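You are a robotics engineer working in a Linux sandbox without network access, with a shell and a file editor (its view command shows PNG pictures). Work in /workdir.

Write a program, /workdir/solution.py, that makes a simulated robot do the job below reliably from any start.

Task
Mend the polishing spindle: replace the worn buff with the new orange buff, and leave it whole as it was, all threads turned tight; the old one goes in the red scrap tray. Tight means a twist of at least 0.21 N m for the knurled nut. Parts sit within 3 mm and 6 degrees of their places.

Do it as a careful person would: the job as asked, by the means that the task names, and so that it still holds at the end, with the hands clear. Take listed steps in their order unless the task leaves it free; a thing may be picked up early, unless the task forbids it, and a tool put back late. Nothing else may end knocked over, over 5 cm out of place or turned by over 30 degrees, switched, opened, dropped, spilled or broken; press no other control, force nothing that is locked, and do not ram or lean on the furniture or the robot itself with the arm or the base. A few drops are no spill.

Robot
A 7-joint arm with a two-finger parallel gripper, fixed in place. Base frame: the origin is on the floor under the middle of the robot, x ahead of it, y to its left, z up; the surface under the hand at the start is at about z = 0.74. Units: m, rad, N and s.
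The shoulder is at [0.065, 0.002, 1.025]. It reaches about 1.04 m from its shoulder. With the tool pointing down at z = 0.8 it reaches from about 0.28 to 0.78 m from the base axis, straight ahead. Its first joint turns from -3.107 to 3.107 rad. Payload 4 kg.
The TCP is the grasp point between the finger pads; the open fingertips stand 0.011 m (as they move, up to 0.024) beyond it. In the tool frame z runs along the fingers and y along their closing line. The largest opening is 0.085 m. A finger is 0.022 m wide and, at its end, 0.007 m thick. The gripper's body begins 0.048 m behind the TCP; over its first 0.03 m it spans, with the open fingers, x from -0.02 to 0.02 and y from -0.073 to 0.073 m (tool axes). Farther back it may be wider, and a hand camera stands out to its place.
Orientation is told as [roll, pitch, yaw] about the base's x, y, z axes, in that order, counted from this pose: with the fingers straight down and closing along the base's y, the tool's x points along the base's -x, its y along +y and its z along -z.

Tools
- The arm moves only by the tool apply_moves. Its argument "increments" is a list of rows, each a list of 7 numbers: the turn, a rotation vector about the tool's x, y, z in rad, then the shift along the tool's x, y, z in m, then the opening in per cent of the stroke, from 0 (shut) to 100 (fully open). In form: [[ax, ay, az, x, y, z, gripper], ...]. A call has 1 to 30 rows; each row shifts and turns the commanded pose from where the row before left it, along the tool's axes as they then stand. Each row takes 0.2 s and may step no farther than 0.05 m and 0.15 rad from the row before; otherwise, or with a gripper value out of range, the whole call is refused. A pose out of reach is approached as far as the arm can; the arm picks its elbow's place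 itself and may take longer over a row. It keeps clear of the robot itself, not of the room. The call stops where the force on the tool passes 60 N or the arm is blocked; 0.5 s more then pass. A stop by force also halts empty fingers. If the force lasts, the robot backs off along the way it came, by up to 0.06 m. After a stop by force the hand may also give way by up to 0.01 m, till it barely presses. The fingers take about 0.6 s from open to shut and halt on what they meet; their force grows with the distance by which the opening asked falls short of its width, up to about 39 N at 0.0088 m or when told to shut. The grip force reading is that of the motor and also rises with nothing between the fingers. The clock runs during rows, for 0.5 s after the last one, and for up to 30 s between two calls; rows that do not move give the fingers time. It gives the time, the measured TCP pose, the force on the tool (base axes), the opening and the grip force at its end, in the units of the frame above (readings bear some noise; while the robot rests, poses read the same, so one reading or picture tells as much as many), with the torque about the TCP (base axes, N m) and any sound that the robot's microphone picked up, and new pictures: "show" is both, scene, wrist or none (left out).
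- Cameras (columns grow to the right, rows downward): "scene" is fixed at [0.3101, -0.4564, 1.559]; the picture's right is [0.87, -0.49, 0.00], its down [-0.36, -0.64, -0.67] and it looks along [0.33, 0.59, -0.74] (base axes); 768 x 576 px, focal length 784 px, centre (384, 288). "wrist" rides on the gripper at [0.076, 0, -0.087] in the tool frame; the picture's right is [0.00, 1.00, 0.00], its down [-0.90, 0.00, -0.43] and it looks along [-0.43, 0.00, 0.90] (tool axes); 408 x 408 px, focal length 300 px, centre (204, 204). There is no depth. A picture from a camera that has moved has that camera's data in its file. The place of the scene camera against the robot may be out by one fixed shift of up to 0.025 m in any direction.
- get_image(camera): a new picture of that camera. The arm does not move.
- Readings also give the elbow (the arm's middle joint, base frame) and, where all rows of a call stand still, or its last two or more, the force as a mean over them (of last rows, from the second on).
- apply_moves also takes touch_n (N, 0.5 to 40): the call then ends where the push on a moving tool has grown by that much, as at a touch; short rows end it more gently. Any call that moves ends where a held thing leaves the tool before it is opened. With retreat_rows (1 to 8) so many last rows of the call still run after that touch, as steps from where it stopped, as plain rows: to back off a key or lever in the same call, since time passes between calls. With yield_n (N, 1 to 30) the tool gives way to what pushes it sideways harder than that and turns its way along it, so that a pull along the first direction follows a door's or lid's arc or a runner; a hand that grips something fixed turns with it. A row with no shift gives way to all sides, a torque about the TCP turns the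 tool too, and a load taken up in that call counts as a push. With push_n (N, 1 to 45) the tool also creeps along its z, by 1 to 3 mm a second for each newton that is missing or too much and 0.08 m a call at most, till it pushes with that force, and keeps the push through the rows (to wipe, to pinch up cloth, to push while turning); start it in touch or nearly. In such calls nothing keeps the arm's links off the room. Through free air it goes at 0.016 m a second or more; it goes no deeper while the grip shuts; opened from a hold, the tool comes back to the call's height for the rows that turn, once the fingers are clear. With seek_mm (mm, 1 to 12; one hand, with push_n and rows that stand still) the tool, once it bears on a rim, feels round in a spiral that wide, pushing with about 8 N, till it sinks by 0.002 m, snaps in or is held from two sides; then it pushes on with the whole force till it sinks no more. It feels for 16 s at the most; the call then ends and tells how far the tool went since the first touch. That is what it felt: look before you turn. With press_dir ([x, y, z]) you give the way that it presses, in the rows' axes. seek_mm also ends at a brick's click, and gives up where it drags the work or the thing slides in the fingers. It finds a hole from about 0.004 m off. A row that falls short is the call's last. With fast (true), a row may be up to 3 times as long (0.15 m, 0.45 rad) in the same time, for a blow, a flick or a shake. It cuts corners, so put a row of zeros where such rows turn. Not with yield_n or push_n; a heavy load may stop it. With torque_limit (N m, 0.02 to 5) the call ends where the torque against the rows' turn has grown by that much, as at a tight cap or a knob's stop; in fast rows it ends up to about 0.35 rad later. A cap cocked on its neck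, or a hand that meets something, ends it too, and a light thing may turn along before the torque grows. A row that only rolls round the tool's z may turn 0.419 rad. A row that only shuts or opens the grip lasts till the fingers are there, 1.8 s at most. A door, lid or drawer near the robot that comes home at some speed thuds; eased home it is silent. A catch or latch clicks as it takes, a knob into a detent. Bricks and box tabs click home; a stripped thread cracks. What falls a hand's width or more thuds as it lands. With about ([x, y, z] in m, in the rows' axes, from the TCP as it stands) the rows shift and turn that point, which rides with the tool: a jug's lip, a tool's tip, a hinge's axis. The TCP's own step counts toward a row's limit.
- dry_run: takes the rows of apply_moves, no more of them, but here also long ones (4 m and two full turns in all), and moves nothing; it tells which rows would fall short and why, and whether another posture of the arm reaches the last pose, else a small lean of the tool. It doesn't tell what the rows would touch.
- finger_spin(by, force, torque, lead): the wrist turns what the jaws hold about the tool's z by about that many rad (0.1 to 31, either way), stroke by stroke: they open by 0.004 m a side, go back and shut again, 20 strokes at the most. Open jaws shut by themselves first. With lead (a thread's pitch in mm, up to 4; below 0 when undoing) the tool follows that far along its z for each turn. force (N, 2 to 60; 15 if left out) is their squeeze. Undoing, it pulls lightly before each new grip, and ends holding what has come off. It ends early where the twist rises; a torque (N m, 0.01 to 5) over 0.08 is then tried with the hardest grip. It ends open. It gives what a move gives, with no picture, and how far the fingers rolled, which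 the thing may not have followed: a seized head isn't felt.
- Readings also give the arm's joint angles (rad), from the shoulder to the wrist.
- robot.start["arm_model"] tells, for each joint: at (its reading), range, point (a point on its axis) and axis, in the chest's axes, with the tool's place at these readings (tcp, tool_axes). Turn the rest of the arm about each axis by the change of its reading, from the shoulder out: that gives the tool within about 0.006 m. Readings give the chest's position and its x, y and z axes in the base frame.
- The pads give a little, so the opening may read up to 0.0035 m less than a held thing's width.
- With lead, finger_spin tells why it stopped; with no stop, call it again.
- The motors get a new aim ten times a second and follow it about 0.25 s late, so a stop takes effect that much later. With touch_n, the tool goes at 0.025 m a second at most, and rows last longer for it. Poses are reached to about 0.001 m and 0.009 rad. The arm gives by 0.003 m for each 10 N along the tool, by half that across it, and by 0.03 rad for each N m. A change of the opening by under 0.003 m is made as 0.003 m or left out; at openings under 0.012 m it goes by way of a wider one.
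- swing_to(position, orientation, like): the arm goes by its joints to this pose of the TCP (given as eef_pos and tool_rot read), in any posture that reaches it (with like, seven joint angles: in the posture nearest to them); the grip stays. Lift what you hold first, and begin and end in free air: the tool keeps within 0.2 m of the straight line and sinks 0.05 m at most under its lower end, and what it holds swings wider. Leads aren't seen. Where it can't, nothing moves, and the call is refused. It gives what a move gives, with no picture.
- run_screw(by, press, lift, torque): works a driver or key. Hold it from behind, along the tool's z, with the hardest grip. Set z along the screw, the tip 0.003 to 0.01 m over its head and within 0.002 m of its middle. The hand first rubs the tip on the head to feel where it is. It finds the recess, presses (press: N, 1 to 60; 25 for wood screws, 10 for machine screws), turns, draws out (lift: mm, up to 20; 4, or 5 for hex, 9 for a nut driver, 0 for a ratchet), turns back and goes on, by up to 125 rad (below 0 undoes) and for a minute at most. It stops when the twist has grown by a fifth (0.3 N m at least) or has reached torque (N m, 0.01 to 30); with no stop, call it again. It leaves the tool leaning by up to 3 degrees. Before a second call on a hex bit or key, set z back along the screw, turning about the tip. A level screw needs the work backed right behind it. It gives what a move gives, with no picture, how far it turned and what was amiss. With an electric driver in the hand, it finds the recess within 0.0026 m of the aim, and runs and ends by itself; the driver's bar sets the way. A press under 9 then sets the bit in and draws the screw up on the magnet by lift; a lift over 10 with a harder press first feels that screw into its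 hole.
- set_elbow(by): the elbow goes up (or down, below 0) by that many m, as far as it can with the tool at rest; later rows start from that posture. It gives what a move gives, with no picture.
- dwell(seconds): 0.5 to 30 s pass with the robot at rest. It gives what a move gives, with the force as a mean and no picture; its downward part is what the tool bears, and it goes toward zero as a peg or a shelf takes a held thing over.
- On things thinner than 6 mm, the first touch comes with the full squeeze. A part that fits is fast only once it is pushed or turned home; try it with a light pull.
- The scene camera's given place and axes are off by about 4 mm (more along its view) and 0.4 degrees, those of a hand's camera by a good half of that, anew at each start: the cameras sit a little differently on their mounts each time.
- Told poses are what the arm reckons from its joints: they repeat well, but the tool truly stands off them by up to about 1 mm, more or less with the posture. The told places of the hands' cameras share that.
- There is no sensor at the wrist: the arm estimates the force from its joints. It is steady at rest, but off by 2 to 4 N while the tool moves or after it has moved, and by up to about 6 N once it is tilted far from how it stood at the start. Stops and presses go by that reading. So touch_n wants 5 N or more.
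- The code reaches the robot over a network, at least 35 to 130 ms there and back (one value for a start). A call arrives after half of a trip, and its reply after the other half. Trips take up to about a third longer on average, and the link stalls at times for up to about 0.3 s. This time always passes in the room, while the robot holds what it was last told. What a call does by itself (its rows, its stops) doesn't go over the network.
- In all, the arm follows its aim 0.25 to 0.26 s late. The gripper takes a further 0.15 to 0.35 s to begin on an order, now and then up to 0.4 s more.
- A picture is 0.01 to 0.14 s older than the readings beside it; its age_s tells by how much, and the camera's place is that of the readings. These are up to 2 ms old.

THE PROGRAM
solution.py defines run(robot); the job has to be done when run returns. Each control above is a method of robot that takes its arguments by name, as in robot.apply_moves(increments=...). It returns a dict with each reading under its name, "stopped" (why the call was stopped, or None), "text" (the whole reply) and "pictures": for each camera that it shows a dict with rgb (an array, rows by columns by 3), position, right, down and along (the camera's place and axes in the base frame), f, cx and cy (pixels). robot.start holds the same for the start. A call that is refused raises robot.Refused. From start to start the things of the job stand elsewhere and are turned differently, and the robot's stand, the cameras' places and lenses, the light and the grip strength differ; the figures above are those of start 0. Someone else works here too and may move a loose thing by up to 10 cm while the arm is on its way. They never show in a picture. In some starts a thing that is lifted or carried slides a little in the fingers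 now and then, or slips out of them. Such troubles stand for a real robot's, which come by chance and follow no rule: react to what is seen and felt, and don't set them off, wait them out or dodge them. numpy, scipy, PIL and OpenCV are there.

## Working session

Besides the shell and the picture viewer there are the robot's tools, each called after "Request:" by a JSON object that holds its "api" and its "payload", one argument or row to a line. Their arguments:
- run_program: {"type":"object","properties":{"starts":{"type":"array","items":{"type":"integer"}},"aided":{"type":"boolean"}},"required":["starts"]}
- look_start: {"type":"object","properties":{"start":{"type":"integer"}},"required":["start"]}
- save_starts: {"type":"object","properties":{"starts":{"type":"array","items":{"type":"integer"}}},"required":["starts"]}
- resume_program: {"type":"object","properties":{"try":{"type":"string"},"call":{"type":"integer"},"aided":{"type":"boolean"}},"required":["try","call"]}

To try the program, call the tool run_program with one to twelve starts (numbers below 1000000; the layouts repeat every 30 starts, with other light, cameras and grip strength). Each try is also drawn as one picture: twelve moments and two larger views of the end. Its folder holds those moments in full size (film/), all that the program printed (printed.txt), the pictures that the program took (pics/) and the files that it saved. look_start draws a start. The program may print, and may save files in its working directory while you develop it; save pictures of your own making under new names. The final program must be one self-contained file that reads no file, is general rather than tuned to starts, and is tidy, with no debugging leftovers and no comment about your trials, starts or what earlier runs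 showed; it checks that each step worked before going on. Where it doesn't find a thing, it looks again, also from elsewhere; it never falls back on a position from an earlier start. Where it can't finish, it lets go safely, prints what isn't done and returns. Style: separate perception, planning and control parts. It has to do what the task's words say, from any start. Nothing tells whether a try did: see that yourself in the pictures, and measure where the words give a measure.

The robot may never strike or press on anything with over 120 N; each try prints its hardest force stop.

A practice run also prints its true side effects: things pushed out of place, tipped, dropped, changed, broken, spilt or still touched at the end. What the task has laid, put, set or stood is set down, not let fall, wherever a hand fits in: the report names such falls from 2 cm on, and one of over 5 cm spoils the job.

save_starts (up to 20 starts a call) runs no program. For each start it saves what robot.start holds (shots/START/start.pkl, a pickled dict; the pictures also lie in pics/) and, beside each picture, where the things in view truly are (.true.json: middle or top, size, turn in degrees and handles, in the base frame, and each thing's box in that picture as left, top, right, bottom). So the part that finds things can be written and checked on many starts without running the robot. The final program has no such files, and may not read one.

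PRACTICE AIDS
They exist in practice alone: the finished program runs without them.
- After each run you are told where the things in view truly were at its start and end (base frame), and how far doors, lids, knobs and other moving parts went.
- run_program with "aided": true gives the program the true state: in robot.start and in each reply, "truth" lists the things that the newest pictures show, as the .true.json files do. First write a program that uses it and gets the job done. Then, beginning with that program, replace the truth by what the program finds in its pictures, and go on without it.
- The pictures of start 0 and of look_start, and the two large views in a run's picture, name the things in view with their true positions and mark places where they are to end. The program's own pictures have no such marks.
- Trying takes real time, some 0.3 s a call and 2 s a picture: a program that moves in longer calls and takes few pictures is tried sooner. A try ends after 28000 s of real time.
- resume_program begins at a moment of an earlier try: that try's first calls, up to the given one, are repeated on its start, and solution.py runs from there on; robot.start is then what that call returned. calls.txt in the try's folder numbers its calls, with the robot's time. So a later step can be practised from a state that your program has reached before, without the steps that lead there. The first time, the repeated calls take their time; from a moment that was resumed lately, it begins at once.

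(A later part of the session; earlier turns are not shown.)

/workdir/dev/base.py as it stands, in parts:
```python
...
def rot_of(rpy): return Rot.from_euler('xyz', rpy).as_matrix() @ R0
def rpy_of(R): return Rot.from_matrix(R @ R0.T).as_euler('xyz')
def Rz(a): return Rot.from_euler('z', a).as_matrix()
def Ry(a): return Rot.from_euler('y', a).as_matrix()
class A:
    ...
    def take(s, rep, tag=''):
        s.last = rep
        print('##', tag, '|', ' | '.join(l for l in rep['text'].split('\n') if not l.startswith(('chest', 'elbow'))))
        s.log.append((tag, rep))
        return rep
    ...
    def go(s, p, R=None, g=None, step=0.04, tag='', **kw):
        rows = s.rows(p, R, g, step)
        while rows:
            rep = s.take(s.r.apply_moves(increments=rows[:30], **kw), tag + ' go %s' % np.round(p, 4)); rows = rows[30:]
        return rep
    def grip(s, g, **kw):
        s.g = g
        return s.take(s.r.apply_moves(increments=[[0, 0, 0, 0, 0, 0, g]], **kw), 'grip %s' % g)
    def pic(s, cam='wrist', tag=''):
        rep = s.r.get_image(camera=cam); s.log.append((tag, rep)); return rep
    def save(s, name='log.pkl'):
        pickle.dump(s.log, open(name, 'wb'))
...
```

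```bash
cd /workdir && ls -R runs/003_start0 | head -70; cat runs/003_start0/printed.txt | cut -c1-900 | head -32; cat runs/003_start0/calls.txt | head -8|cut -c1-300; ls
```

```text
runs/003_start0:
calls.txt
film
film.png
log.pkl
pics
printed.txt
solution.py

runs/003_start0/film:
00_0s.png
01_2s.png
02_2s.png
03_6s.png
04_7s.png
05_13s.png
06_13s.png
07_18s.png
08_24s.png
09_29s.png
10_29s.png
11_31s.png

runs/003_start0/pics:
000_scene.json
000_scene.png
000_wrist.json
000_wrist.png
001_scene.json
001_scene.png
001_wrist.json
001_wrist.png
002_wrist.json
002_wrist.png
006_wrist.json
006_wrist.png
007_scene.json
007_scene.png
007_wrist.json
007_wrist.png
008_scene.json
008_scene.png
008_wrist.json
008_wrist.png
011_wrist.json
011_wrist.png
012_wrist.json
012_wrist.png
020_scene.json
020_scene.png
020_wrist.json
020_wrist.png
023_wrist.json
023_wrist.png
025_wrist.json
025_wrist.png
027_scene.json
027_scene.png
027_wrist.json
027_wrist.png
028_wrist.json
028_wrist.png
['stopped', 'text', 't', 'eef_pos', 'tool_rot', 'contact_force', 'torque', 'finger_gap', 'finger_force', 'joint angles', 'elbow', 'chest position', 'chest axes', 'truth', 'pictures', 'arm_model'] ['Refused', '__class__', '__delattr__', '__dict__', '__dir__', '__doc__', '__eq__', '__firstlineno__', '__format__', '__ge__', '__getattr__', '__getattribute__', '__getstate__', '__gt__', '__hash__', '__init__', '__init_subclass__', '__le__', '__lt__', '__module__', '__ne__', '__new__', '__reduce__', '__reduce_ex__', '__repr__', '__setattr__', '__sizeof__', '__static_attributes__', '__str__', '__subclasshook__', '__weakref__', '_answer', '_n', 'start']
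[{'name': 'new orange buff', 'centre': [0.593, -0.147, 0.748], 'size': [0.052, 0.052, 0.016], 'yaw': 118.0, 'tilt': 0, 'foot_top_z': [0.74, 0.756]}, {'name': 'yellow buff', 'centre': [0.595, 0.06, 0.83], 'size': [0.052, 0.052, 0.016], 'yaw': -90.0, 'tilt': 0, 'foot_top_z': [0.822, 0.838]}, {'name': 'white buff', 'centre': [0.595, 0.06, 0.86], 'size': [0.052, 0.052, 0.016], 'yaw': -90.0, 'tilt': 0, 'foot_top_z': [0.852, 0.868]}, {'name': 'steel flange', 'centre': [0.595, 0.06, 0.874], 'size': [0.038, 0.038, 0.013], 'yaw': -90.0, 'tilt': 0, 'foot_top_z': [0.868, 0.881]}, {'name': 'knurled nut', 'centre': [0.595, 0.06, 0.887], 'size': [0.03, 0.03, 0.012], 'yaw': -90.0, 'tilt': 0, 'foot_top_z': [0.881, 0.893]}, {'name': 'red tip cap', 'centre': [0.595, 0.06, 0.905], 'size': [0.02, 0.02, 0.019], 'yaw': -90.0, 'tilt': 0, 'foot_top_z': [0.895, 0.914]}, {'name': 'worn buff', 'centre': [0.595, 0.
##  go [0.595 0.06  1.   ] | t: 2.1 | eef_pos: [0.5946, 0.0603, 0.9992] | tool_rot: [-0.002, 0.0, 0.002] | contact_force: [0.8, -0.8, 1.4] | torque: [0.13, 0.06, -0.01] | finger_gap: 0.0853 | finger_force: 0.0 | joint angles: [2.672, -0.845, 1.911, 1.234, 0.784, 1.557, 2.515] | joints allow a turn about the tool's z of: [5.934, -0.698]
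{'stopped': None, 'text': "t: 2.1\neef_pos: [0.5946, 0.0603, 0.9992]\ntool_rot: [-0.002, 0.0, 0.002]\ncontact_force: [0.8, -0.8, 1.4]\ntorque: [0.13, 0.06, -0.01]\nfinger_gap: 0.0853\nfinger_force: 0.0\njoint angles: [2.672, -0.845, 1.911, 1.234, 0.784, 1.557, 2.515]\nelbow: [0.343, -0.1283, 1.309]\njoints allow a turn about the tool's z of: [5.934, -0.698]\nchest position: [0.0, -0.0, 1.0247]\nchest axes: [[1.0, 0.0, 0.0], [0.0, 1.0, 0.0], [0.0, 0.0, 1.0]]", 't': 2.1, 'eef_pos': [0.5946, 0.0603, 0.9992], 'tool_rot': [-0.002, 0.0, 0.002], 'contact_force': [0.8, -0.8, 1.4], 'torque': [0.13, 0.06, -0.01], 'finger_gap': 0.0853, 'finger_force': 0.0, 'joint angles': [2.672, -0.845, 1.911, 1.234, 0.784, 1.557, 2.515], 'elbow': [0.343, -0.1283, 1.309], "joints allow a turn about the tool's z of": [5.934, -0.698], 'chest position': [0.0, -0.0, 1.0247], 'chest axes': [[1.0, 0.0, 0.0], [0.0, 1.0, 
{'stopped': None, 'text': 'taken', 'taken': '', 'truth': [{'name': 'new orange buff', 'centre': [0.593, -0.147, 0.748], 'size': [0.052, 0.052, 0.016], 'yaw': 118.0, 'tilt': 0, 'foot_top_z': [0.74, 0.756]}, {'name': 'yellow buff', 'centre': [0.595, 0.06, 0.83], 'size': [0.052, 0.052, 0.016], 'yaw': -90.0, 'tilt': 0, 'foot_top_z': [0.822, 0.838]}, {'name': 'white buff', 'centre': [0.595, 0.06, 0.86], 'size': [0.052, 0.052, 0.016], 'yaw': -90.0, 'tilt': 0, 'foot_top_z': [0.852, 0.868]}, {'name': 'steel flange', 'centre': [0.595, 0.06, 0.874], 'size': [0.038, 0.038, 0.013], 'yaw': -90.0, 'tilt': 0, 'foot_top_z': [0.868, 0.881]}, {'name': 'knurled nut', 'centre': [0.595, 0.06, 0.887], 'size': [0.03, 0.03, 0.012], 'yaw': -90.0, 'tilt': 0, 'foot_top_z': [0.881, 0.893]}, {'name': 'red tip cap', 'centre': [0.595, 0.06, 0.905], 'size': [0.02, 0.02, 0.019], 'yaw': -90.0, 'tilt': 0, 'foot_top_z': [0
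{'stopped': None, 'text': 'would fall short: row 1 (row 1: joint 1 at its end (1 is at the shoulder); short by 0.169 m and 0.0 rad; no clear posture reaches the last pose from here)', 'would fall short': 'row 1 (row 1: joint 1 at its end (1 is at the shoulder); short by 0.169 m and 0.0 rad; no clear posture reaches the last pose from here)', 'truth': [{'name': 'new orange buff', 'centre': [0.593, -0.147, 0.748], 'size': [0.052, 0.052, 0.016], 'yaw': 118.0, 'tilt': 0, 'foot_top_z': [0.74, 0.756]}, {'name': 'yellow buff', 'centre': [0.595, 0.06, 0.83], 'size': [0.052, 0.052, 0.016], 'yaw': -90.0, 'tilt': 0, 'foot_top_z': [0.822, 0.838]}, {'name': 'white buff', 'centre': [0.595, 0.06, 0.86], 'size': [0.052, 0.052, 0.016], 'yaw': -90.0, 'tilt': 0, 'foot_top_z': [0.852, 0.868]}, {'name': 'steel flange', 'centre': [0.595, 0.06, 0.874], 'size': [0.038, 0.038, 0.013], 'yaw': -90.0, 'tilt': 0, 'f
{'stopped': None, 'text': 'every row is in reach', 'every row is in reach': '', 'truth': [{'name': 'new orange buff', 'centre': [0.593, -0.147, 0.748], 'size': [0.052, 0.052, 0.016], 'yaw': 118.0, 'tilt': 0, 'foot_top_z': [0.74, 0.756]}, {'name': 'yellow buff', 'centre': [0.595, 0.06, 0.83], 'size': [0.052, 0.052, 0.016], 'yaw': -90.0, 'tilt': 0, 'foot_top_z': [0.822, 0.838]}, {'name': 'white buff', 'centre': [0.595, 0.06, 0.86], 'size': [0.052, 0.052, 0.016], 'yaw': -90.0, 'tilt': 0, 'foot_top_z': [0.852, 0.868]}, {'name': 'steel flange', 'centre': [0.595, 0.06, 0.874], 'size': [0.038, 0.038, 0.013], 'yaw': -90.0, 'tilt': 0, 'foot_top_z': [0.868, 0.881]}, {'name': 'knurled nut', 'centre': [0.595, 0.06, 0.887], 'size': [0.03, 0.03, 0.012], 'yaw': -90.0, 'tilt': 0, 'foot_top_z': [0.881, 0.893]}, {'name': 'red tip cap', 'centre': [0.595, 0.06, 0.905], 'size': [0.02, 0.02, 0.019], 'yaw': -9
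##  go [0.595 0.06  1.   ] | t: 3.0 | eef_pos: [0.5956, 0.0598, 1.0005] | tool_rot: [0.0, -0.002, 0.002] | contact_force: [1.5, 0.9, 0.4] | torque: [-0.02, 0.25, -0.07] | finger_gap: 0.0853 | finger_force: 0.1 | joint angles: [2.672, -0.843, 1.909, 1.23, 0.784, 1.559, 2.517] | joints allow a turn about the tool's z of: [5.934, -0.698]
##  go [0.595 0.06  0.945] | t: 4.0 | eef_pos: [0.5944, 0.0601, 0.9451] | tool_rot: [0.001, 0.003, -0.003] | contact_force: [0.7, 0.7, 0.2] | torque: [-0.01, 0.17, 0.04] | finger_gap: 0.0853 | finger_force: 0.0 | joint angles: [2.655, -0.906, 1.925, 1.339, 0.836, 1.449, 2.457] | joints allow a turn about the tool's z of: [5.934, -0.698]
##  go [0.595 0.06  0.945] | t: 6.4 | eef_pos: [0.5932, 0.0609, 0.9447] | tool_rot: [-0.005, -0.003, 0.892] | contact_force: [0.7, -1.0, -0.2] | torque: [0.18, 0.02, 0.11] | finger_gap: 0.0853 | finger_force: 0.0 | joint angles: [2.702, -1.398, 1.114, 1.356, 1.491, 2.049, 3.06] | out of reach, approached as far as the arm can: row 8 (row 8: joint 6, 7 at its end (1 is at the shoulder); short by 0.001 m and 0.122 rad) | joints allow a turn about the tool's z of: [6.283, 0.0]
##  go [0.595 0.06  0.945] | t: 7.2 | eef_pos: [0.5923, 0.0615, 0.9445] | tool_rot: [-0.005, -0.002, 0.892] | contact_force: [1.2, -2.2, -0.3] | torque: [0.3, 0.19, 0.07] | finger_gap: 0.0853 | finger_force: 0.1 | joint angles: [2.702, -1.396, 1.115, 1.358, 1.489, 2.049, 3.054] | out of reach, approached as far as the arm can: row 1 (row 1: joint 6, 7 at its end (1 is at the shoulder); short by 0.001 m and 0.14 rad) | joints allow a turn about the tool's z of: [6.283, 0.0]
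##  go [0.595 0.06  0.945] | t: 8.0 | eef_pos: [0.5912, 0.0618, 0.9448] | tool_rot: [-0.005, -0.002, 0.901] | contact_force: [1.9, -0.3, -1.0] | torque: [0.08, 0.24, -0.06] | finger_gap: 0.0853 | finger_force: 0.0 | joint angles: [2.702, -1.396, 1.114, 1.361, 1.487, 2.049, 3.06] | out of reach, approached as far as the arm can: row 1 (row 1: joint 6, 7 at its end (1 is at the shoulder); short by 0.002 m and 0.122 rad) | joints allow a turn about the tool's z of: [6.283, 0.0]
##  go [0.595 0.06  0.945] | t: 10.0 | eef_pos: [0.5953, 0.06, 0.9441] | tool_rot: [-0.002, 0.003, -0.003] | contact_force: [2.5, -1.2, 1.4] | torque: [0.12, 0.33, -0.03] | finger_gap: 0.0383 | finger_force: 0.1 | joint angles: [2.628, -1.164, 1.491, 1.339, 1.187, 1.737, 2.264] | joints allow a turn about the tool's z of: [5.934, -0.873]
##  go [0.595  0.06   0.9205] | t: 11.5 | eef_pos: [0.5948, 0.0601, 0.921] | tool_rot: [0.004, -0.009, 0.0] | contact_force: [1.5, -1.0, 1.6] | torque: [0.18, 0.28, 0.01] | finger_gap: 0.0383 | finger_force: 0.0 | joint angles: [2.613, -1.196, 1.504, 1.396, 1.215, 1.688, 2.239] | joints allow a turn about the tool's z of: [5.934, -0.873]
## grip 0 | t: 12.6 | eef_pos: [0.5948, 0.0601, 0.9211] | tool_rot: [0.004, -0.009, 0.009] | contact_force: [0.7, -0.9, 0.7] | mean force: [0.74, -0.98, 0.83] | torque: [0.15, 0.09, 0.03] | finger_gap: 0.02 | finger_force: 38.6 | joint angles: [2.613, -1.196, 1.503, 1.396, 1.215, 1.689, 2.248] | joints allow a turn about the tool's z of: [5.934, -0.873]
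##  go [0.5948 0.0601 0.9241] | t: 13.4 | eef_pos: [0.5948, 0.0601, 0.9211] | tool_rot: [0.004, -0.007, 0.009] | contact_force: [1.2, -0.4, -6.5] | torque: [0.15, 0.1, 0.02] | finger_gap: 0.02 | finger_force: 39.2 | joint angles: [2.613, -1.196, 1.503, 1.395, 1.213, 1.689, 2.248] | joints allow a turn about the tool's z of: [5.934, -0.873]
##  go [0.5948 0.0601 0.9241] | t: 14.2 | eef_pos: [0.5948, 0.0599, 0.9271] | tool_rot: [0.004, -0.009, 0.009] | contact_force: [3.2, -0.6, 0.6] | torque: [0.15, 0.46, 0.05] | finger_gap: 0.02 | finger_force: 38.4 | joint angles: [2.613, -1.187, 1.497, 1.386, 1.208, 1.698, 2.253] | joints allow a turn about the tool's z of: [5.934, -0.873] | heard: pop
##  go [0.5948 0.0599 0.9301] | t: 14.9 | eef_pos: [0.5945, 0.0597, 0.9301] | tool_rot: [0.004, -0.009, 0.009] | contact_force: [2.0, -0.9, 0.5] | torque: [0.2, 0.34, 0.01] | finger_gap: 0.02 | finger_force: 38.7 | joint angles: [2.615, -1.183, 1.496, 1.382, 1.204, 1.702, 2.255] | joints allow a turn about the tool's z of: [5.934, -0.873]
##  go [0.5945 0.0597 0.9331] | t: 15.7 | eef_pos: [0.5947, 0.0599, 0.9329] | tool_rot: [0.004, -0.009, 0.009] | contact_force: [0.1, 0.4, 0.2] | torque: [0.0, 0.01, -0.05] | finger_gap: 0.02 | finger_force: 38.7 | joint angles: [2.615, -1.178, 1.494, 1.377, 1.201, 1.707, 2.258] | joints allow a turn about the tool's z of: [5.934, -0.873]
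##  go [0.5947 0.0599 0.9359] | t: 16.4 | eef_pos: [0.5945, 0.0598, 0.9359] | tool_rot: [0.004, -0.009, 0.009] | contact_force: [0.9, -0.1, 0.6] | torque: [0.09, 0.16, -0.07] | finger_gap: 0.02 | finger_force: 38.7 | joint angles: [2.616, -1.175, 1.492, 1.372, 1.197, 1.71, 2.26] | joints allow a turn about the tool's z of: [5.934, -0.873]
##  go [0.5945 0.0598 0.9389] | t: 17.2 | eef_pos: [0.5947, 0.06, 0.9393] | tool_rot: [0.004, -0.009, 0.009] | contact_force: [1.3, -0.9, 0.2] | torque: [0.11, 0.19, -0.13] | finger_gap: 0.02 | finger_force: 38.8 | joint angles: [2.616, -1.169, 1.489, 1.367, 1.194, 1.716, 2.264] | joints allow a turn about the tool's z of: [5.934, -0.873]
##  go [0.595 0.06  0.96 ] | t: 18.0 | eef_pos: [0.595, 0.0601, 0.9596] | tool_rot: [0.004, -0.007, 0.007] | contact_force: [0.9, 0.8, -0.7] | torque: [-0.17, 0.06, 0.06] | finger_gap: 0.02 | finger_force: 39.1 | joint angles: [2.625, -1.141, 1.477, 1.326, 1.173, 1.747, 2.283] | joints allow a turn about the tool's z of: [5.934, -0.873]
##  go [0.445 0.21  0.96 ] | t: 19.9 | eef_pos: [0.4455, 0.2104, 0.9598] | tool_rot: [0.004, -0.005, 0.007] | contact_force: [3.0, -0.4, -0.9] | torque: [0.07, 0.34, 0.03] | finger_gap: 0.02 | finger_force: 38.8 | joint angles: [2.82, -1.016, 1.45, 1.693, 1.009, 1.604, 1.733] | joints allow a turn about the tool's z of: [5.411, -1.396]
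##  go [0.445 0.21  0.775] | t: 21.6 | eef_pos: [0.4444, 0.2099, 0.7749] | tool_rot: [0.005, -0.005, 0.007] | contact_force: [1.6, -1.3, -0.1] | torque: [0.26, 0.23, 0.02] | finger_gap: 0.02 | finger_force: 38.6 | joint angles: [2.861, -1.286, 1.716, 1.915, 1.351, 1.339, 1.559] | joints allow a turn about the tool's z of: [4.887, -1.571]
##  go [0.445 0.21  0.76 ] | t: 23.6 | eef_pos: [0.4452, 0.2101, 0.7657] | tool_rot: [0.004, -0.005, 0.007] | contact_force: [2.7, -0.8, 0.9] | torque: [0.2, 0.45, 0.08] | finger_gap: 0.02 | finger_force: 39.1 | joint angles: [2.866, -1.3, 1.731, 1.916, 1.372, 1.328, 1.553] | joints allow a turn about the tool's z of: [4.887, -1.571] | stopped in row 7: the force on the tool changed by as much as was asked; the commanded pose now lies on the row's line, as far along as the tool got
## grip 45 | t: 24.8 | eef_pos: [0.4452, 0.2101, 0.7657] | tool_rot: [0.004, -0.005, 0.007] | contact_force: [2.5, -0.7, 0.5] | mean force: [2.63, -0.83, 0.63] | torque: [0.2, 0.43, 0.09] | finger_gap: 0.038 | finger_force: 0.1 | joint angles: [2.866, -1.3, 1.731, 1.916, 1.372, 1.328, 1.553] | joints allow a turn about the tool's z of: [4.887, -1.571]
##  go [0.445 0.21  0.96 ] | t: 26.3 | eef_pos: [0.4454, 0.2097, 0.96] | tool_rot: [0.005, -0.007, 0.007] | contact_force: [1.1, -0.7, -2.5] | torque: [0.06, 0.23, 0.03] | finger_gap: 0.038 | finger_force: 0.0 | joint angles: [2.815, -1.009, 1.454, 1.696, 1.005, 1.595, 1.735] | joints allow a turn about the tool's z of: [5.411, -1.396]
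##  go [0.595 0.06  0.945] | t: 28.9 | eef_pos: [0.5941, 0.0602, 0.9458] | tool_rot: [-0.002, -0.002, -0.002] | contact_force: [0.5, -0.1, -1.1] | torque: [0.02, 0.11, 0.13] | finger_gap: 0.0467 | finger_force: 0.0 | joint angles: [2.623, -1.145, 1.511, 1.347, 1.168, 1.716, 2.269] | joints allow a turn about the tool's z of: [5.934, -0.873]
##  go [0.595 0.06  0.906] | t: 31.0 | eef_pos: [0.5949, 0.0606, 0.905] | tool_rot: [0.002, 0.007, 0.0] | contact_force: [1.3, -0.5, -0.3] | torque: [0.07, 0.13, -0.03] | finger_gap: 0.0467 | finger_force: 0.2 | joint angles: [2.616, -1.213, 1.529, 1.401, 1.216, 1.67, 2.239] | joints allow a turn about the tool's z of: [5.934, -0.873]
1 2.1 s apply_moves
2 2.2 s get_image
3 2.2 s dry_run
4 2.3 s dry_run
5 3.0 s apply_moves
6 4.0 s apply_moves
7 6.4 s apply_moves
8 7.2 s apply_moves
dev
pics
runs
shots
solution.py
start0
```

View /workdir/runs/003_start0/film.png

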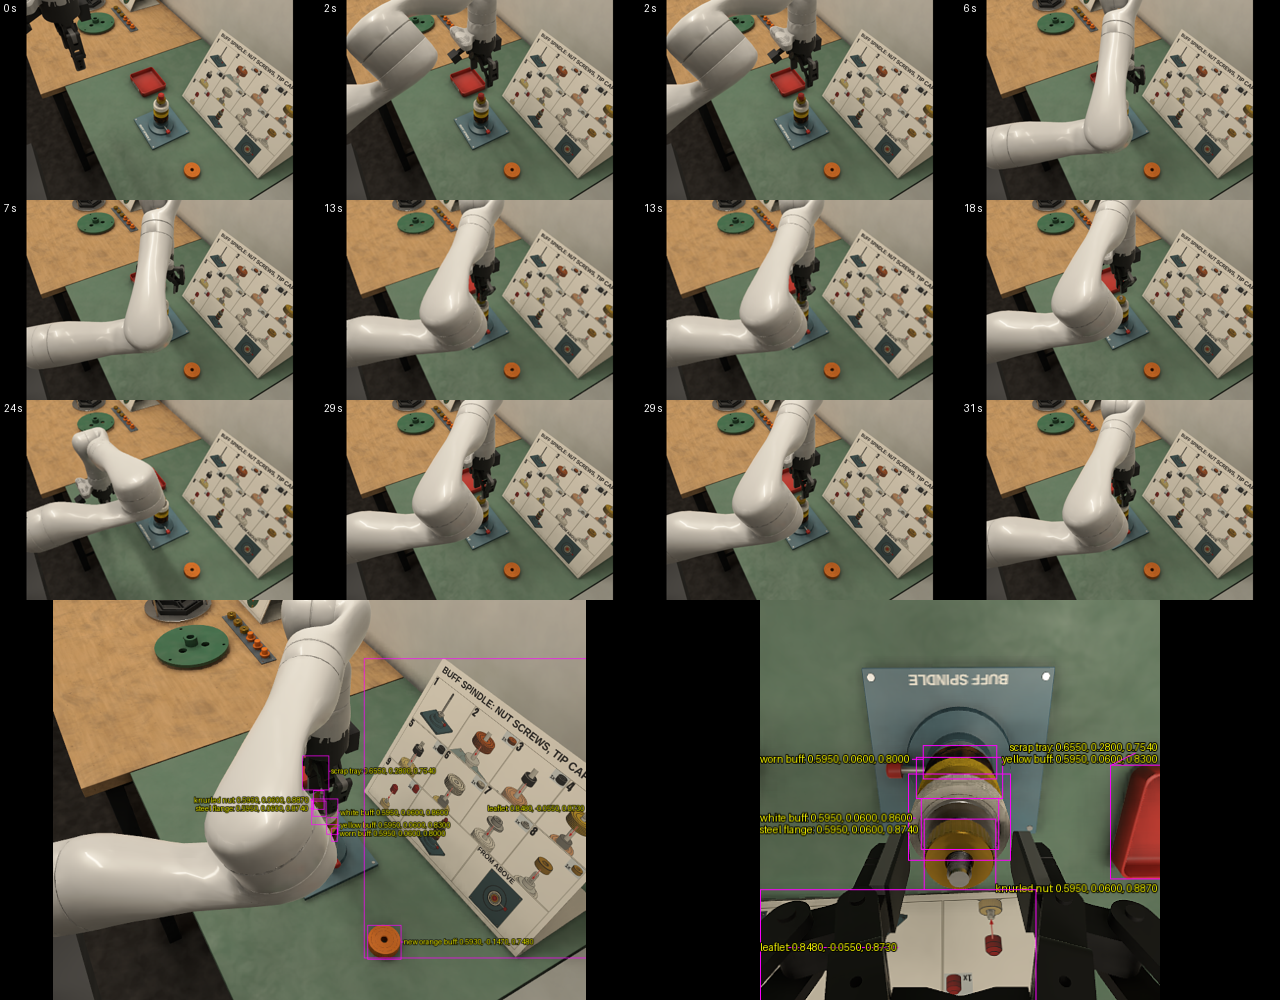

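```bash
cd /workdir && cat > dev/mont.py <<'EOF'
import sys,cv2,numpy as np
def mont(paths,out,cols=3,scale=1.5):
    ims=[cv2.resize(cv2.imread(p),None,fx=scale,fy=scale,interpolation=cv2.INTER_CUBIC) for p in paths]
    h=max(i.shape[0] for i in ims); w=max(i.shape[1] for i in ims)
    rows=(len(ims)+cols-1)//cols
    M=np.zeros((rows*h,cols*w,3),np.uint8)
    for k,(i,p) in enumerate(zip(ims,paths)):
        cv2.putText(i,p.split('/')[-1],(5,15),0,0.5,(255,255,0),1)
        M[k//cols*h:k//cols*h+i.shape[0],k%cols*w:k%cols*w+i.shape[1]]=i
    cv2.imwrite(out,M)
if __name__=='__main__':
    mont(sys.argv[4:],sys.argv[1],int(sys.argv[2]),float(sys.argv[3]))
EOF
cd runs/003_start0/pics; python3 ../../../dev/mont.py /workdir/dev/v.png 3 1.5 001_wrist.png 006_wrist.png 012_wrist.png 020_wrist.png 025_wrist.png 028_wrist.png
cd /workdir; cat > dev/kin.py <<'EOF'
import numpy as np, pickle
from scipy.spatial.transform import Rotation as Rot
from base import *
s=pickle.load(open('/workdir/shots/0/start.pkl','rb'))
m=s['arm_model']; chest=np.array(s['chest position'])
def fk(q,m=m):
    P=np.array(m['point'])+chest; Ax=np.array(m['axis']); Ax=Ax/np.linalg.norm(Ax,axis=1)[:,None]
    R=np.eye(3); t=np.zeros(3); pts=[];axs=[]
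    for i in range(7):
        p=R@P[i]+t; a=R@Ax[i]; pts.append(p); axs.append(a)
        Q=Rot.from_rotvec(a*(q[i]-m['at'][i])).as_matrix()
        R=Q@R; t=Q@(t-p)+p
    return R@(np.array(m['tcp'])+chest)+t, R@np.array(m['tool_axes']).T, np.array(pts), np.array(axs)
if __name__=='__main__':
    np.set_printoptions(precision=4,suppress=True)
    for q in ([0]*7,[0,0.5,0,1.5,0,1.14,0],[0.3,0.5,0,1.5,0,1.14,1.57],[2.616, -1.213, 1.529, 1.401, 1.216, 1.67, 2.239]):
        p,R,pts,axs=fk(q); print(q,p,rpy_of(R)); print(np.hstack([pts,axs]))
    for i in range(30):
        print(i,pickle.load(open(f'/workdir/shots/{i}/start.pkl','rb'))['joint angles'])
EOF
cd dev; python3 kin.py
```

```text
[0, 0, 0, 0, 0, 0, 0] [0.06   0.0014 2.0693] [ 3.1416 -0.     -0.0002]
[[ 0.06    0.      0.8963  0.      0.      1.    ]
 [ 0.06   -0.0053  1.0247  0.0001  1.      0.    ]
 [ 0.06   -0.0117  1.2351 -0.      0.     -1.    ]
 [ 0.06   -0.0053  1.4454  0.0002  1.      0.    ]
 [ 0.06    0.001   1.6539 -0.0001  0.     -1.    ]
 [ 0.0599  0.0012  1.7598  0.0001  1.      0.    ]
 [ 0.06    0.0014  1.9272  0.     -0.     -1.    ]]
[0, 0.5, 0, 1.5, 0, 1.14, 0] [0.5479 0.0013 0.9536] [-0.      0.0016  3.1415]
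[[ 0.06    0.      0.8963  0.      0.      1.    ]
 [ 0.06   -0.0053  1.0247  0.0001  1.      0.    ]
 [ 0.1608 -0.0117  1.2093 -0.4794  0.0001 -0.8776]
 [ 0.2617 -0.0053  1.3939  0.0002  1.     -0.    ]
 [ 0.4512  0.001   1.3072 -0.9093  0.0001  0.4162]
 [ 0.5475  0.0011  1.2631  0.0002  1.      0.    ]
 [ 0.5477  0.0013  1.0957 -0.0016 -0.      1.    ]]
[0.3, 0.5, 0, 1.5, 0, 1.14, 1.57] [0.5258 0.1454 0.9536] [ 0.0016  0.     -1.2717]
[[ 0.06    0.      0.8963  0.      0.      1.    ]
 [ 0.0616 -0.0051  1.0247 -0.2955  0.9554  0.    ]
 [ 0.1598  0.0186  1.2093 -0.4581 -0.1416 -0.8776]
 [ 0.2542  0.0545  1.3939 -0.2954  0.9554 -0.    ]
 [ 0.4335  0.1166  1.3072 -0.8687 -0.2686  0.4162]
 [ 0.5254  0.1451  1.2631 -0.2954  0.9554  0.    ]
 [ 0.5256  0.1454  1.0957 -0.0015 -0.0005  1.    ]]
[2.616, -1.213, 1.529, 1.401, 1.216, 1.67, 2.239] [0.5948 0.0606 0.9052] [ 0.0037  0.0068 -0.0017]
[[ 0.06    0.      0.8963  0.      0.      1.    ]
 [ 0.0627  0.0046  1.0247 -0.5018 -0.865   0.    ]
 [ 0.2363 -0.0887  1.0984 -0.8102  0.47   -0.3502]
 [ 0.4047 -0.1867  1.178  -0.3236  0.1395  0.9358]
 [ 0.5316 -0.0233  1.2044 -0.6185 -0.7797 -0.0977]
 [ 0.597   0.0594  1.2147 -0.7838  0.6209  0.0076]
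 [ 0.5957  0.0601  1.0473  0.0068 -0.0037  1.    ]]
0 [2.021, -0.382, 1.288, 1.538, 0.372, 1.705, 2.443]
1 [1.944, -0.199, 1.415, 1.393, 0.201, 1.773, 2.651]
2 [0.309, 0.463, -0.387, 1.103, 0.169, 1.606, 2.487]
3 [0.056, 0.229, 0.546, 1.484, -0.119, 1.463, -2.651]
4 [-0.274, 0.014, 0.161, 1.463, -0.002, 1.665, -2.705]
5 [0.916, 0.6, 1.672, 1.51, -0.6, 1.679, -2.436]
6 [0.508, 0.236, -0.155, 1.29, 0.035, 1.62, 2.484]
7 [1.976, -0.426, 1.262, 1.538, 0.41, 1.726, 2.464]
8 [0.0, 0.014, 0.379, 1.386, -0.005, 1.744, -2.761]
9 [2.002, -0.389, 1.281, 1.395, 0.387, 1.841, 2.506]
10 [-0.538, 0.045, 0.337, 1.389, -0.016, 1.71, -2.272]
11 [-0.307, 0.229, 0.396, 1.297, -0.089, 1.63, -2.452]
12 [-0.878, 0.054, 0.054, 1.552, -0.002, 1.536, -2.21]
13 [2.122, -0.415, 1.267, 1.389, 0.412, 1.855, 2.384]
14 [-0.859, 0.536, -1.527, 1.485, 0.536, 1.621, 2.51]
15 [1.941, -0.407, 1.264, 1.477, 0.396, 1.777, 2.525]
16 [0.318, 0.227, 0.668, 1.344, -0.14, 1.616, -2.812]
17 [-0.19, 0.012, 0.15, 1.435, -0.002, 1.696, -2.801]
18 [0.072, 0.262, -0.515, 1.182, 0.129, 1.728, 2.59]
19 [0.169, 0.03, -0.298, 1.442, 0.007, 1.672, 2.676]
20 [0.202, 0.258, -0.389, 1.126, 0.098, 1.775, 2.583]
21 [-0.443, 0.45, 0.386, 1.089, -0.164, 1.63, -2.358]
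22 [-0.309, 0.323, -0.916, 1.337, 0.257, 1.604, 2.569]
23 [-0.113, 0.007, 0.113, 1.47, 0.0, 1.667, -2.915]
24 [0.641, 0.236, -0.049, 1.292, 0.012, 1.614, 2.454]
25 [-0.4, 0.236, 0.401, 1.311, -0.093, 1.613, -2.356]
26 [0.723, 0.386, -0.016, 1.196, 0.005, 1.56, 2.405]
27 [-0.291, 0.014, 0.127, 1.496, -0.002, 1.632, -2.724]
28 [0.316, 0.138, 0.759, 1.358, -0.098, 1.679, -2.714]
29 [0.796, 0.045, -0.017, 1.571, 0.0, 1.525, 2.328]
```

View /workdir/dev/v.png

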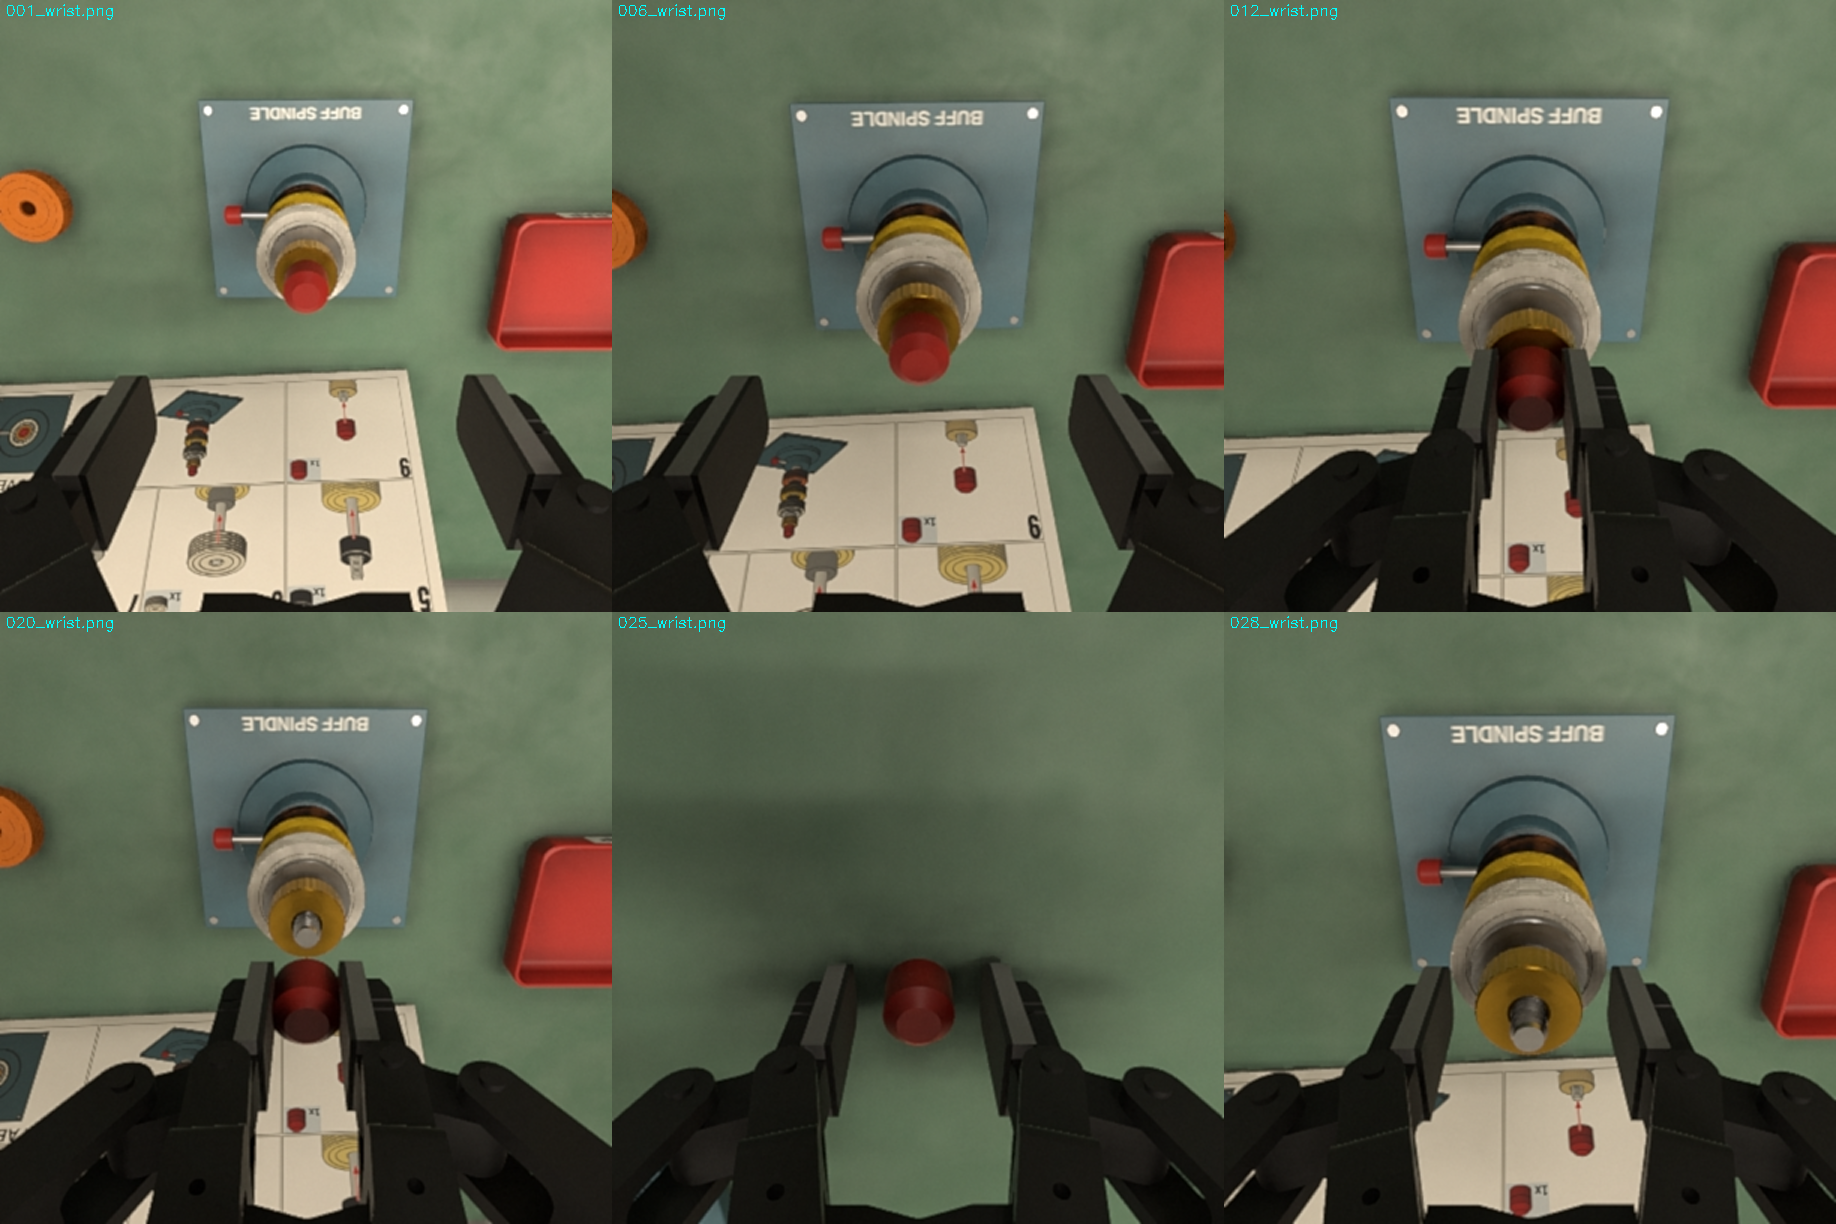

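```bash
cd /workdir && cat >> dev/base.py <<'EOF'
class Kin:
    def __init__(s, start):
        m = start['arm_model']; c = np.array(start['chest position'])
        s.P = np.array(m['point']) + c; Ax = np.array(m['axis']); s.Ax = Ax / np.linalg.norm(Ax, axis=1)[:, None]
        s.at = np.array(m['at']); s.tcp = np.array(m['tcp']) + c; s.T = np.array(m['tool_axes']).T; s.rng = np.array(m['range'])
    def fk(s, q):
        R = np.eye(3); t = np.zeros(3); pts = []; axs = []
        for i in range(7):
            p = R @ s.P[i] + t; a = R @ s.Ax[i]; pts.append(p); axs.append(a)
            Q = Rot.from_rotvec(a * (q[i] - s.at[i])).as_matrix(); R = Q @ R; t = Q @ (t - p) + p
        return R @ s.tcp + t, R @ s.T, np.array(pts), np.array(axs)
    def ik(s, p, R, q0=None):
        q = np.array([np.arctan2(p[1], p[0] - .06), .5, 0, 1.6, 0, .9, 0] if q0 is None else q0, float)
        for _ in range(80):
            pp, RR, pts, axs = s.fk(q)
            e = np.r_[p - pp, 0.3 * Rot.from_matrix(R @ RR.T).as_rotvec()]
            J = np.vstack([np.cross(axs, pp - pts).T, 0.3 * axs.T])
            Ji = J.T @ np.linalg.inv(J @ J.T + 1e-4 * np.eye(6))
            pull = np.zeros(7); pull[2] = -0.5 * q[2]
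            dq = Ji @ e + (np.eye(7) - Ji @ J) @ pull
            q = np.clip(q + dq * min(1, 0.3 / max(1e-9, np.abs(dq).max())), s.rng[:, 0], s.rng[:, 1])
        return q, np.linalg.norm(e)
def hand(az, tilt):
    """tool z leans by tilt from straight down toward azimuth az; camera on the az side"""
    return Rz(az) @ Ry(-tilt) @ np.diag([1., -1., -1.])
def swing(a, p, R):
    q, e = Kin(a.r.start).ik(np.array(p), R); print('ik', np.round(q, 2), e)
    return a.take(a.r.swing_to(position=[float(v) for v in p], orientation=[float(v) for v in rpy_of(R)], like=[float(v) for v in q]), 'swing')
EOF
cat dev/base.py > solution.py; cat >> solution.py <<'EOF'
def run(robot):
    a = A(robot)
    cam = robot.start['pictures']['scene']
    swing(a, [0.5, -0.15, 1.1], hand(0, 0.))
    a.pic('scene')
    y = -cam['along']; z = cam['right']; x = np.cross(y, z)
    R = np.c_[x, y, z]
    if R[2, 0] < 0: R = R @ Rz(np.pi)
    p = cam['position'] + 0.55 * cam['along'] + 0.1 * z
    swing(a, p, R)
    a.go(p, R, show='both')
    for g in (61, 30, 0): a.grip(g, show='both')
    a.grip(100)
    R = R @ Rz(np.pi / 2)
    a.go(p, R, show='both')
    for g in (61, 30, 0): a.grip(g, show='scene')
    a.save()
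EOF
```

```text
(no output)
```

Request:
{"api": "run_program", "payload": {
  "starts": [3],
  "aided": true
}}

```text
start 3: the program ran to its end; ended at 31 s after 12 calls; force stops 0; side effects: none; picture: runs/004_start3/film.png
truly, at the start (base frame, m): new orange buff middle [0.544, -0.197, 0.748], turned -91.0 degrees; yellow buff middle [0.645, -0.04, 0.83], turned -90.0 degrees; white buff middle [0.645, -0.04, 0.86], turned -90.0 degrees; steel flange middle [0.645, -0.04, 0.874], turned -90.0 degrees; knurled nut middle [0.645, -0.04, 0.887], turned -90.0 degrees; red tip cap middle [0.645, -0.04, 0.905], turned -90.0 degrees; worn buff middle [0.645, -0.04, 0.8], turned -90.0 degrees; red scrap tray top [0.705, 0.18, 0.744], turned -90.0 degrees
truly, at the end (base frame, m): new orange buff middle [0.544, -0.197, 0.748], turned -91.0 degrees; yellow buff middle [0.645, -0.04, 0.83], turned -90.0 degrees; white buff middle [0.645, -0.04, 0.86], turned -90.0 degrees; steel flange middle [0.645, -0.04, 0.874], turned -90.0 degrees; knurled nut middle [0.645, -0.04, 0.887], turned -90.0 degrees; worn buff middle [0.645, -0.04, 0.8], turned -90.0 degrees; leaflet middle [0.882, -0.154, 0.873], turned -86.0 degrees
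11]
## grip 30 | t: 21.7 | eef_pos: [0.6282, -0.3135, 1.1174] | tool_rot: [1.58, 0.946, -1.761] | contact_force: [1.0, 1.6, 0.3] | mean force: [1.07, 1.48, 0.06] | torque: [-0.17, 0.02, -0.45] | finger_gap: 0.0252 | finger_force: 0.1 | joint angles: [-0.771, 0.525, -0.007, 2.1, 0.634, -1.143, 0.332] | joints allow a turn about the tool's z of: [6.283, -5.411]
## grip 0 | t: 22.9 | eef_pos: [0.6282, -0.3135, 1.1174] | tool_rot: [1.58, 0.946, -1.761] | contact_force: [1.1, 1.6, 0.0] | mean force: [1.07, 1.52, 0.06] | torque: [-0.18, 0.0, -0.44] | finger_gap: 0.0 | finger_force: 29.7 | joint angles: [-0.771, 0.525, -0.007, 2.1, 0.634, -1.143, 0.332] | joints allow a turn about the tool's z of: [6.283, -5.411]
## grip 100 | t: 24.5 | eef_pos: [0.6282, -0.3135, 1.1174] | tool_rot: [1.58, 0.946, -1.761] | contact_force: [1.0, 1.4, 0.0] | mean force: [1.05, 1.52, 0.07] | torque: [-0.18, -0.01, -0.42] | finger_gap: 0.0851 | finger_force: 0.0 | joint angles: [-0.771, 0.525, -0.007, 2.1, 0.634, -1.143, 0.332] | joints allow a turn about the tool's z of: [6.283, -5.411]
##  go [ 0.6289 -0.3133  1.1176] | t: 27.5 | eef_pos: [0.6293, -0.314, 1.118] | tool_rot: [-1.564, 0.62, 1.377] | contact_force: [-1.2, 1.6, -0.8] | torque: [-0.1, 0.06, -0.2] | finger_gap: 0.0851 | finger_force: 0.1 | joint angles: [-1.063, 0.562, -0.41, 2.082, 0.604, -1.0, -1.059] | joints allow a turn about the tool's z of: [5.061, -6.283]
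## grip 61 | t: 28.8 | eef_pos: [0.6296, -0.3136, 1.118] | tool_rot: [-1.564, 0.621, 1.377] | contact_force: [-1.3, 1.6, -0.5] | mean force: [-1.31, 1.9, -0.41] | torque: [-0.1, 0.09, -0.23] | finger_gap: 0.0524 | finger_force: 0.2 | joint angles: [-1.063, 0.562, -0.41, 2.082, 0.602, -1.0, -1.058] | joints allow a turn about the tool's z of: [5.061, -6.283]
## grip 30 | t: 30.0 | eef_pos: [0.6296, -0.3136, 1.118] | tool_rot: [-1.564, 0.621, 1.377] | contact_force: [-1.3, 1.9, -0.4] | mean force: [-1.34, 1.88, -0.42] | torque: [-0.1, 0.09, -0.26] | finger_gap: 0.0252 | finger_force: 0.1 | joint angles: [-1.063, 0.562, -0.41, 2.082, 0.602, -1.0, -1.058] | joints allow a turn about the tool's z of: [5.061, -6.283]
## grip 0 | t: 31.2 | eef_pos: [0.6296, -0.3136, 1.118] | tool_rot: [-1.564, 0.621, 1.377] | contact_force: [-1.2, 1.6, -0.5] | mean force: [-1.34, 1.88, -0.43] | torque: [-0.1, 0.09, -0.22] | finger_gap: 0.0 | finger_force: 28.5 | joint angles: [-1.063, 0.562, -0.41, 2.082, 0.602, -1.0, -1.058] | joints allow a turn about the tool's z of: [5.061, -6.283]
```

```bash
cd /workdir/dev && head -5 ../runs/004_start3/printed.txt | cut -c1-400; cat > geo.py <<'EOF'
from base import *
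log=pickle.load(open('../runs/004_start3/log.pkl','rb'))
def proj(c,P):
    d=P-c['position']; z=d@c['along']; return np.stack([c['cx']+c['f']*(d@c['right'])/z, c['cy']+c['f']*(d@c['down'])/z],-1)
outs=[]
for k,(tag,rep) in enumerate(log):
    if 'eef_pos' in rep and 'scene' in rep.get('pictures',{}):
        c=rep['pictures']['scene']; p=np.array(rep['eef_pos']); R=rot_of(rep['tool_rot'])
        side=abs(R[:,1]@c['along'])>0.9
        zz,xx=np.meshgrid(np.arange(-0.28,0.04,0.0004),np.arange(0.12,-0.1,-0.0004))
        P=p+zz[...,None]*R[:,2]+xx[...,None]*(R[:,0] if side else R[:,1])
        uv=proj(c,P).astype(np.float32)-0.5
        im=cv2.remap(c['rgb'][:,:,::-1],uv[...,0],uv[...,1],cv2.INTER_CUBIC)
        im=(255*(im/255.)**0.6).astype(np.uint8)
        for z in np.arange(-0.28,0.04,0.02):
            u=int(round((z+0.28)/0.0004)); cv2.line(im,(u,0),(u,600),(255,255,0) if abs(z)>1e-6 else (0,0,255),1); cv2.putText(im,'%d'%round(z*1000),(u,12),0,0.4,(0,0,255))
        for x in np.arange(-0.1,0.12,0.02):
            v=int(round((0.12-x)/0.0004)); cv2.line(im,(0,v),(900,v),(255,255,0) if abs(x)>1e-6 else (0,0,255),1); cv2.putText(im,'%d'%round(x*1000),(0,v),0,0.4,(0,0,255))
        outs.append(im); print(k,tag,side)
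cv2.imwrite('v.png',np.vstack([np.hstack([outs[0],outs[2]]),np.hstack([outs[4],outs[6]])]))
EOF
python3 geo.py
```

```text
ik [-0.33  0.37 -0.    1.23 -0.    1.54  0.33] 4.722738069230744e-16
## swing | t: 9.3 | eef_pos: [0.5002, -0.1499, 1.1001] | tool_rot: [0.003, -0.005, 3.136] | contact_force: [1.4, 0.2, -2.1] | torque: [-0.16, 0.17, -0.08] | finger_gap: 0.0851 | finger_force: 0.0 | joint angles: [-0.316, 0.368, 0.019, 1.229, -0.002, 1.548, 0.328]
ik [-0.76  0.52 -0.    2.1   0.63 -1.13  0.33] 1.2514994926933303e-15
## swing | t: 18.0 | eef_pos: [0.6294, -0.3134, 1.1175] | tool_rot: [1.564, 0.946, -1.782] | contact_force: [1.3, 0.3, -1.5] | torque: [-0.15, -0.21, -0.2] | finger_gap: 0.0851 | finger_force: 0.1 | joint angles: [-0.763, 0.517, -0.007, 2.1, 0.62, -1.124, 0.332]
##  go [ 0.6289 -0.3133  1.1176] | t: 18.8 | eef_pos: [0.6282, -0.3135, 1.1174] | tool_rot: [1.579, 0.944, -1.761] | contact_force: [1.1, 1.6, 0.1] | torque: [-0.18, 0.02, -0.45] | finger_gap: 0.0851 | finger_force: 0.1 | joint angles: [-0.771, 0.524, -0.007, 2.1, 0.634, -1.143, 0.332] | joints allow a turn about the tool's z of: [6.283, -5.411]
3  go [ 0.6289 -0.3133  1.1176] True
4 grip 61 True
5 grip 30 True
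6 grip 0 True
8  go [ 0.6289 -0.3133  1.1176] False
9 grip 61 False
10 grip 30 False
11 grip 0 False
```

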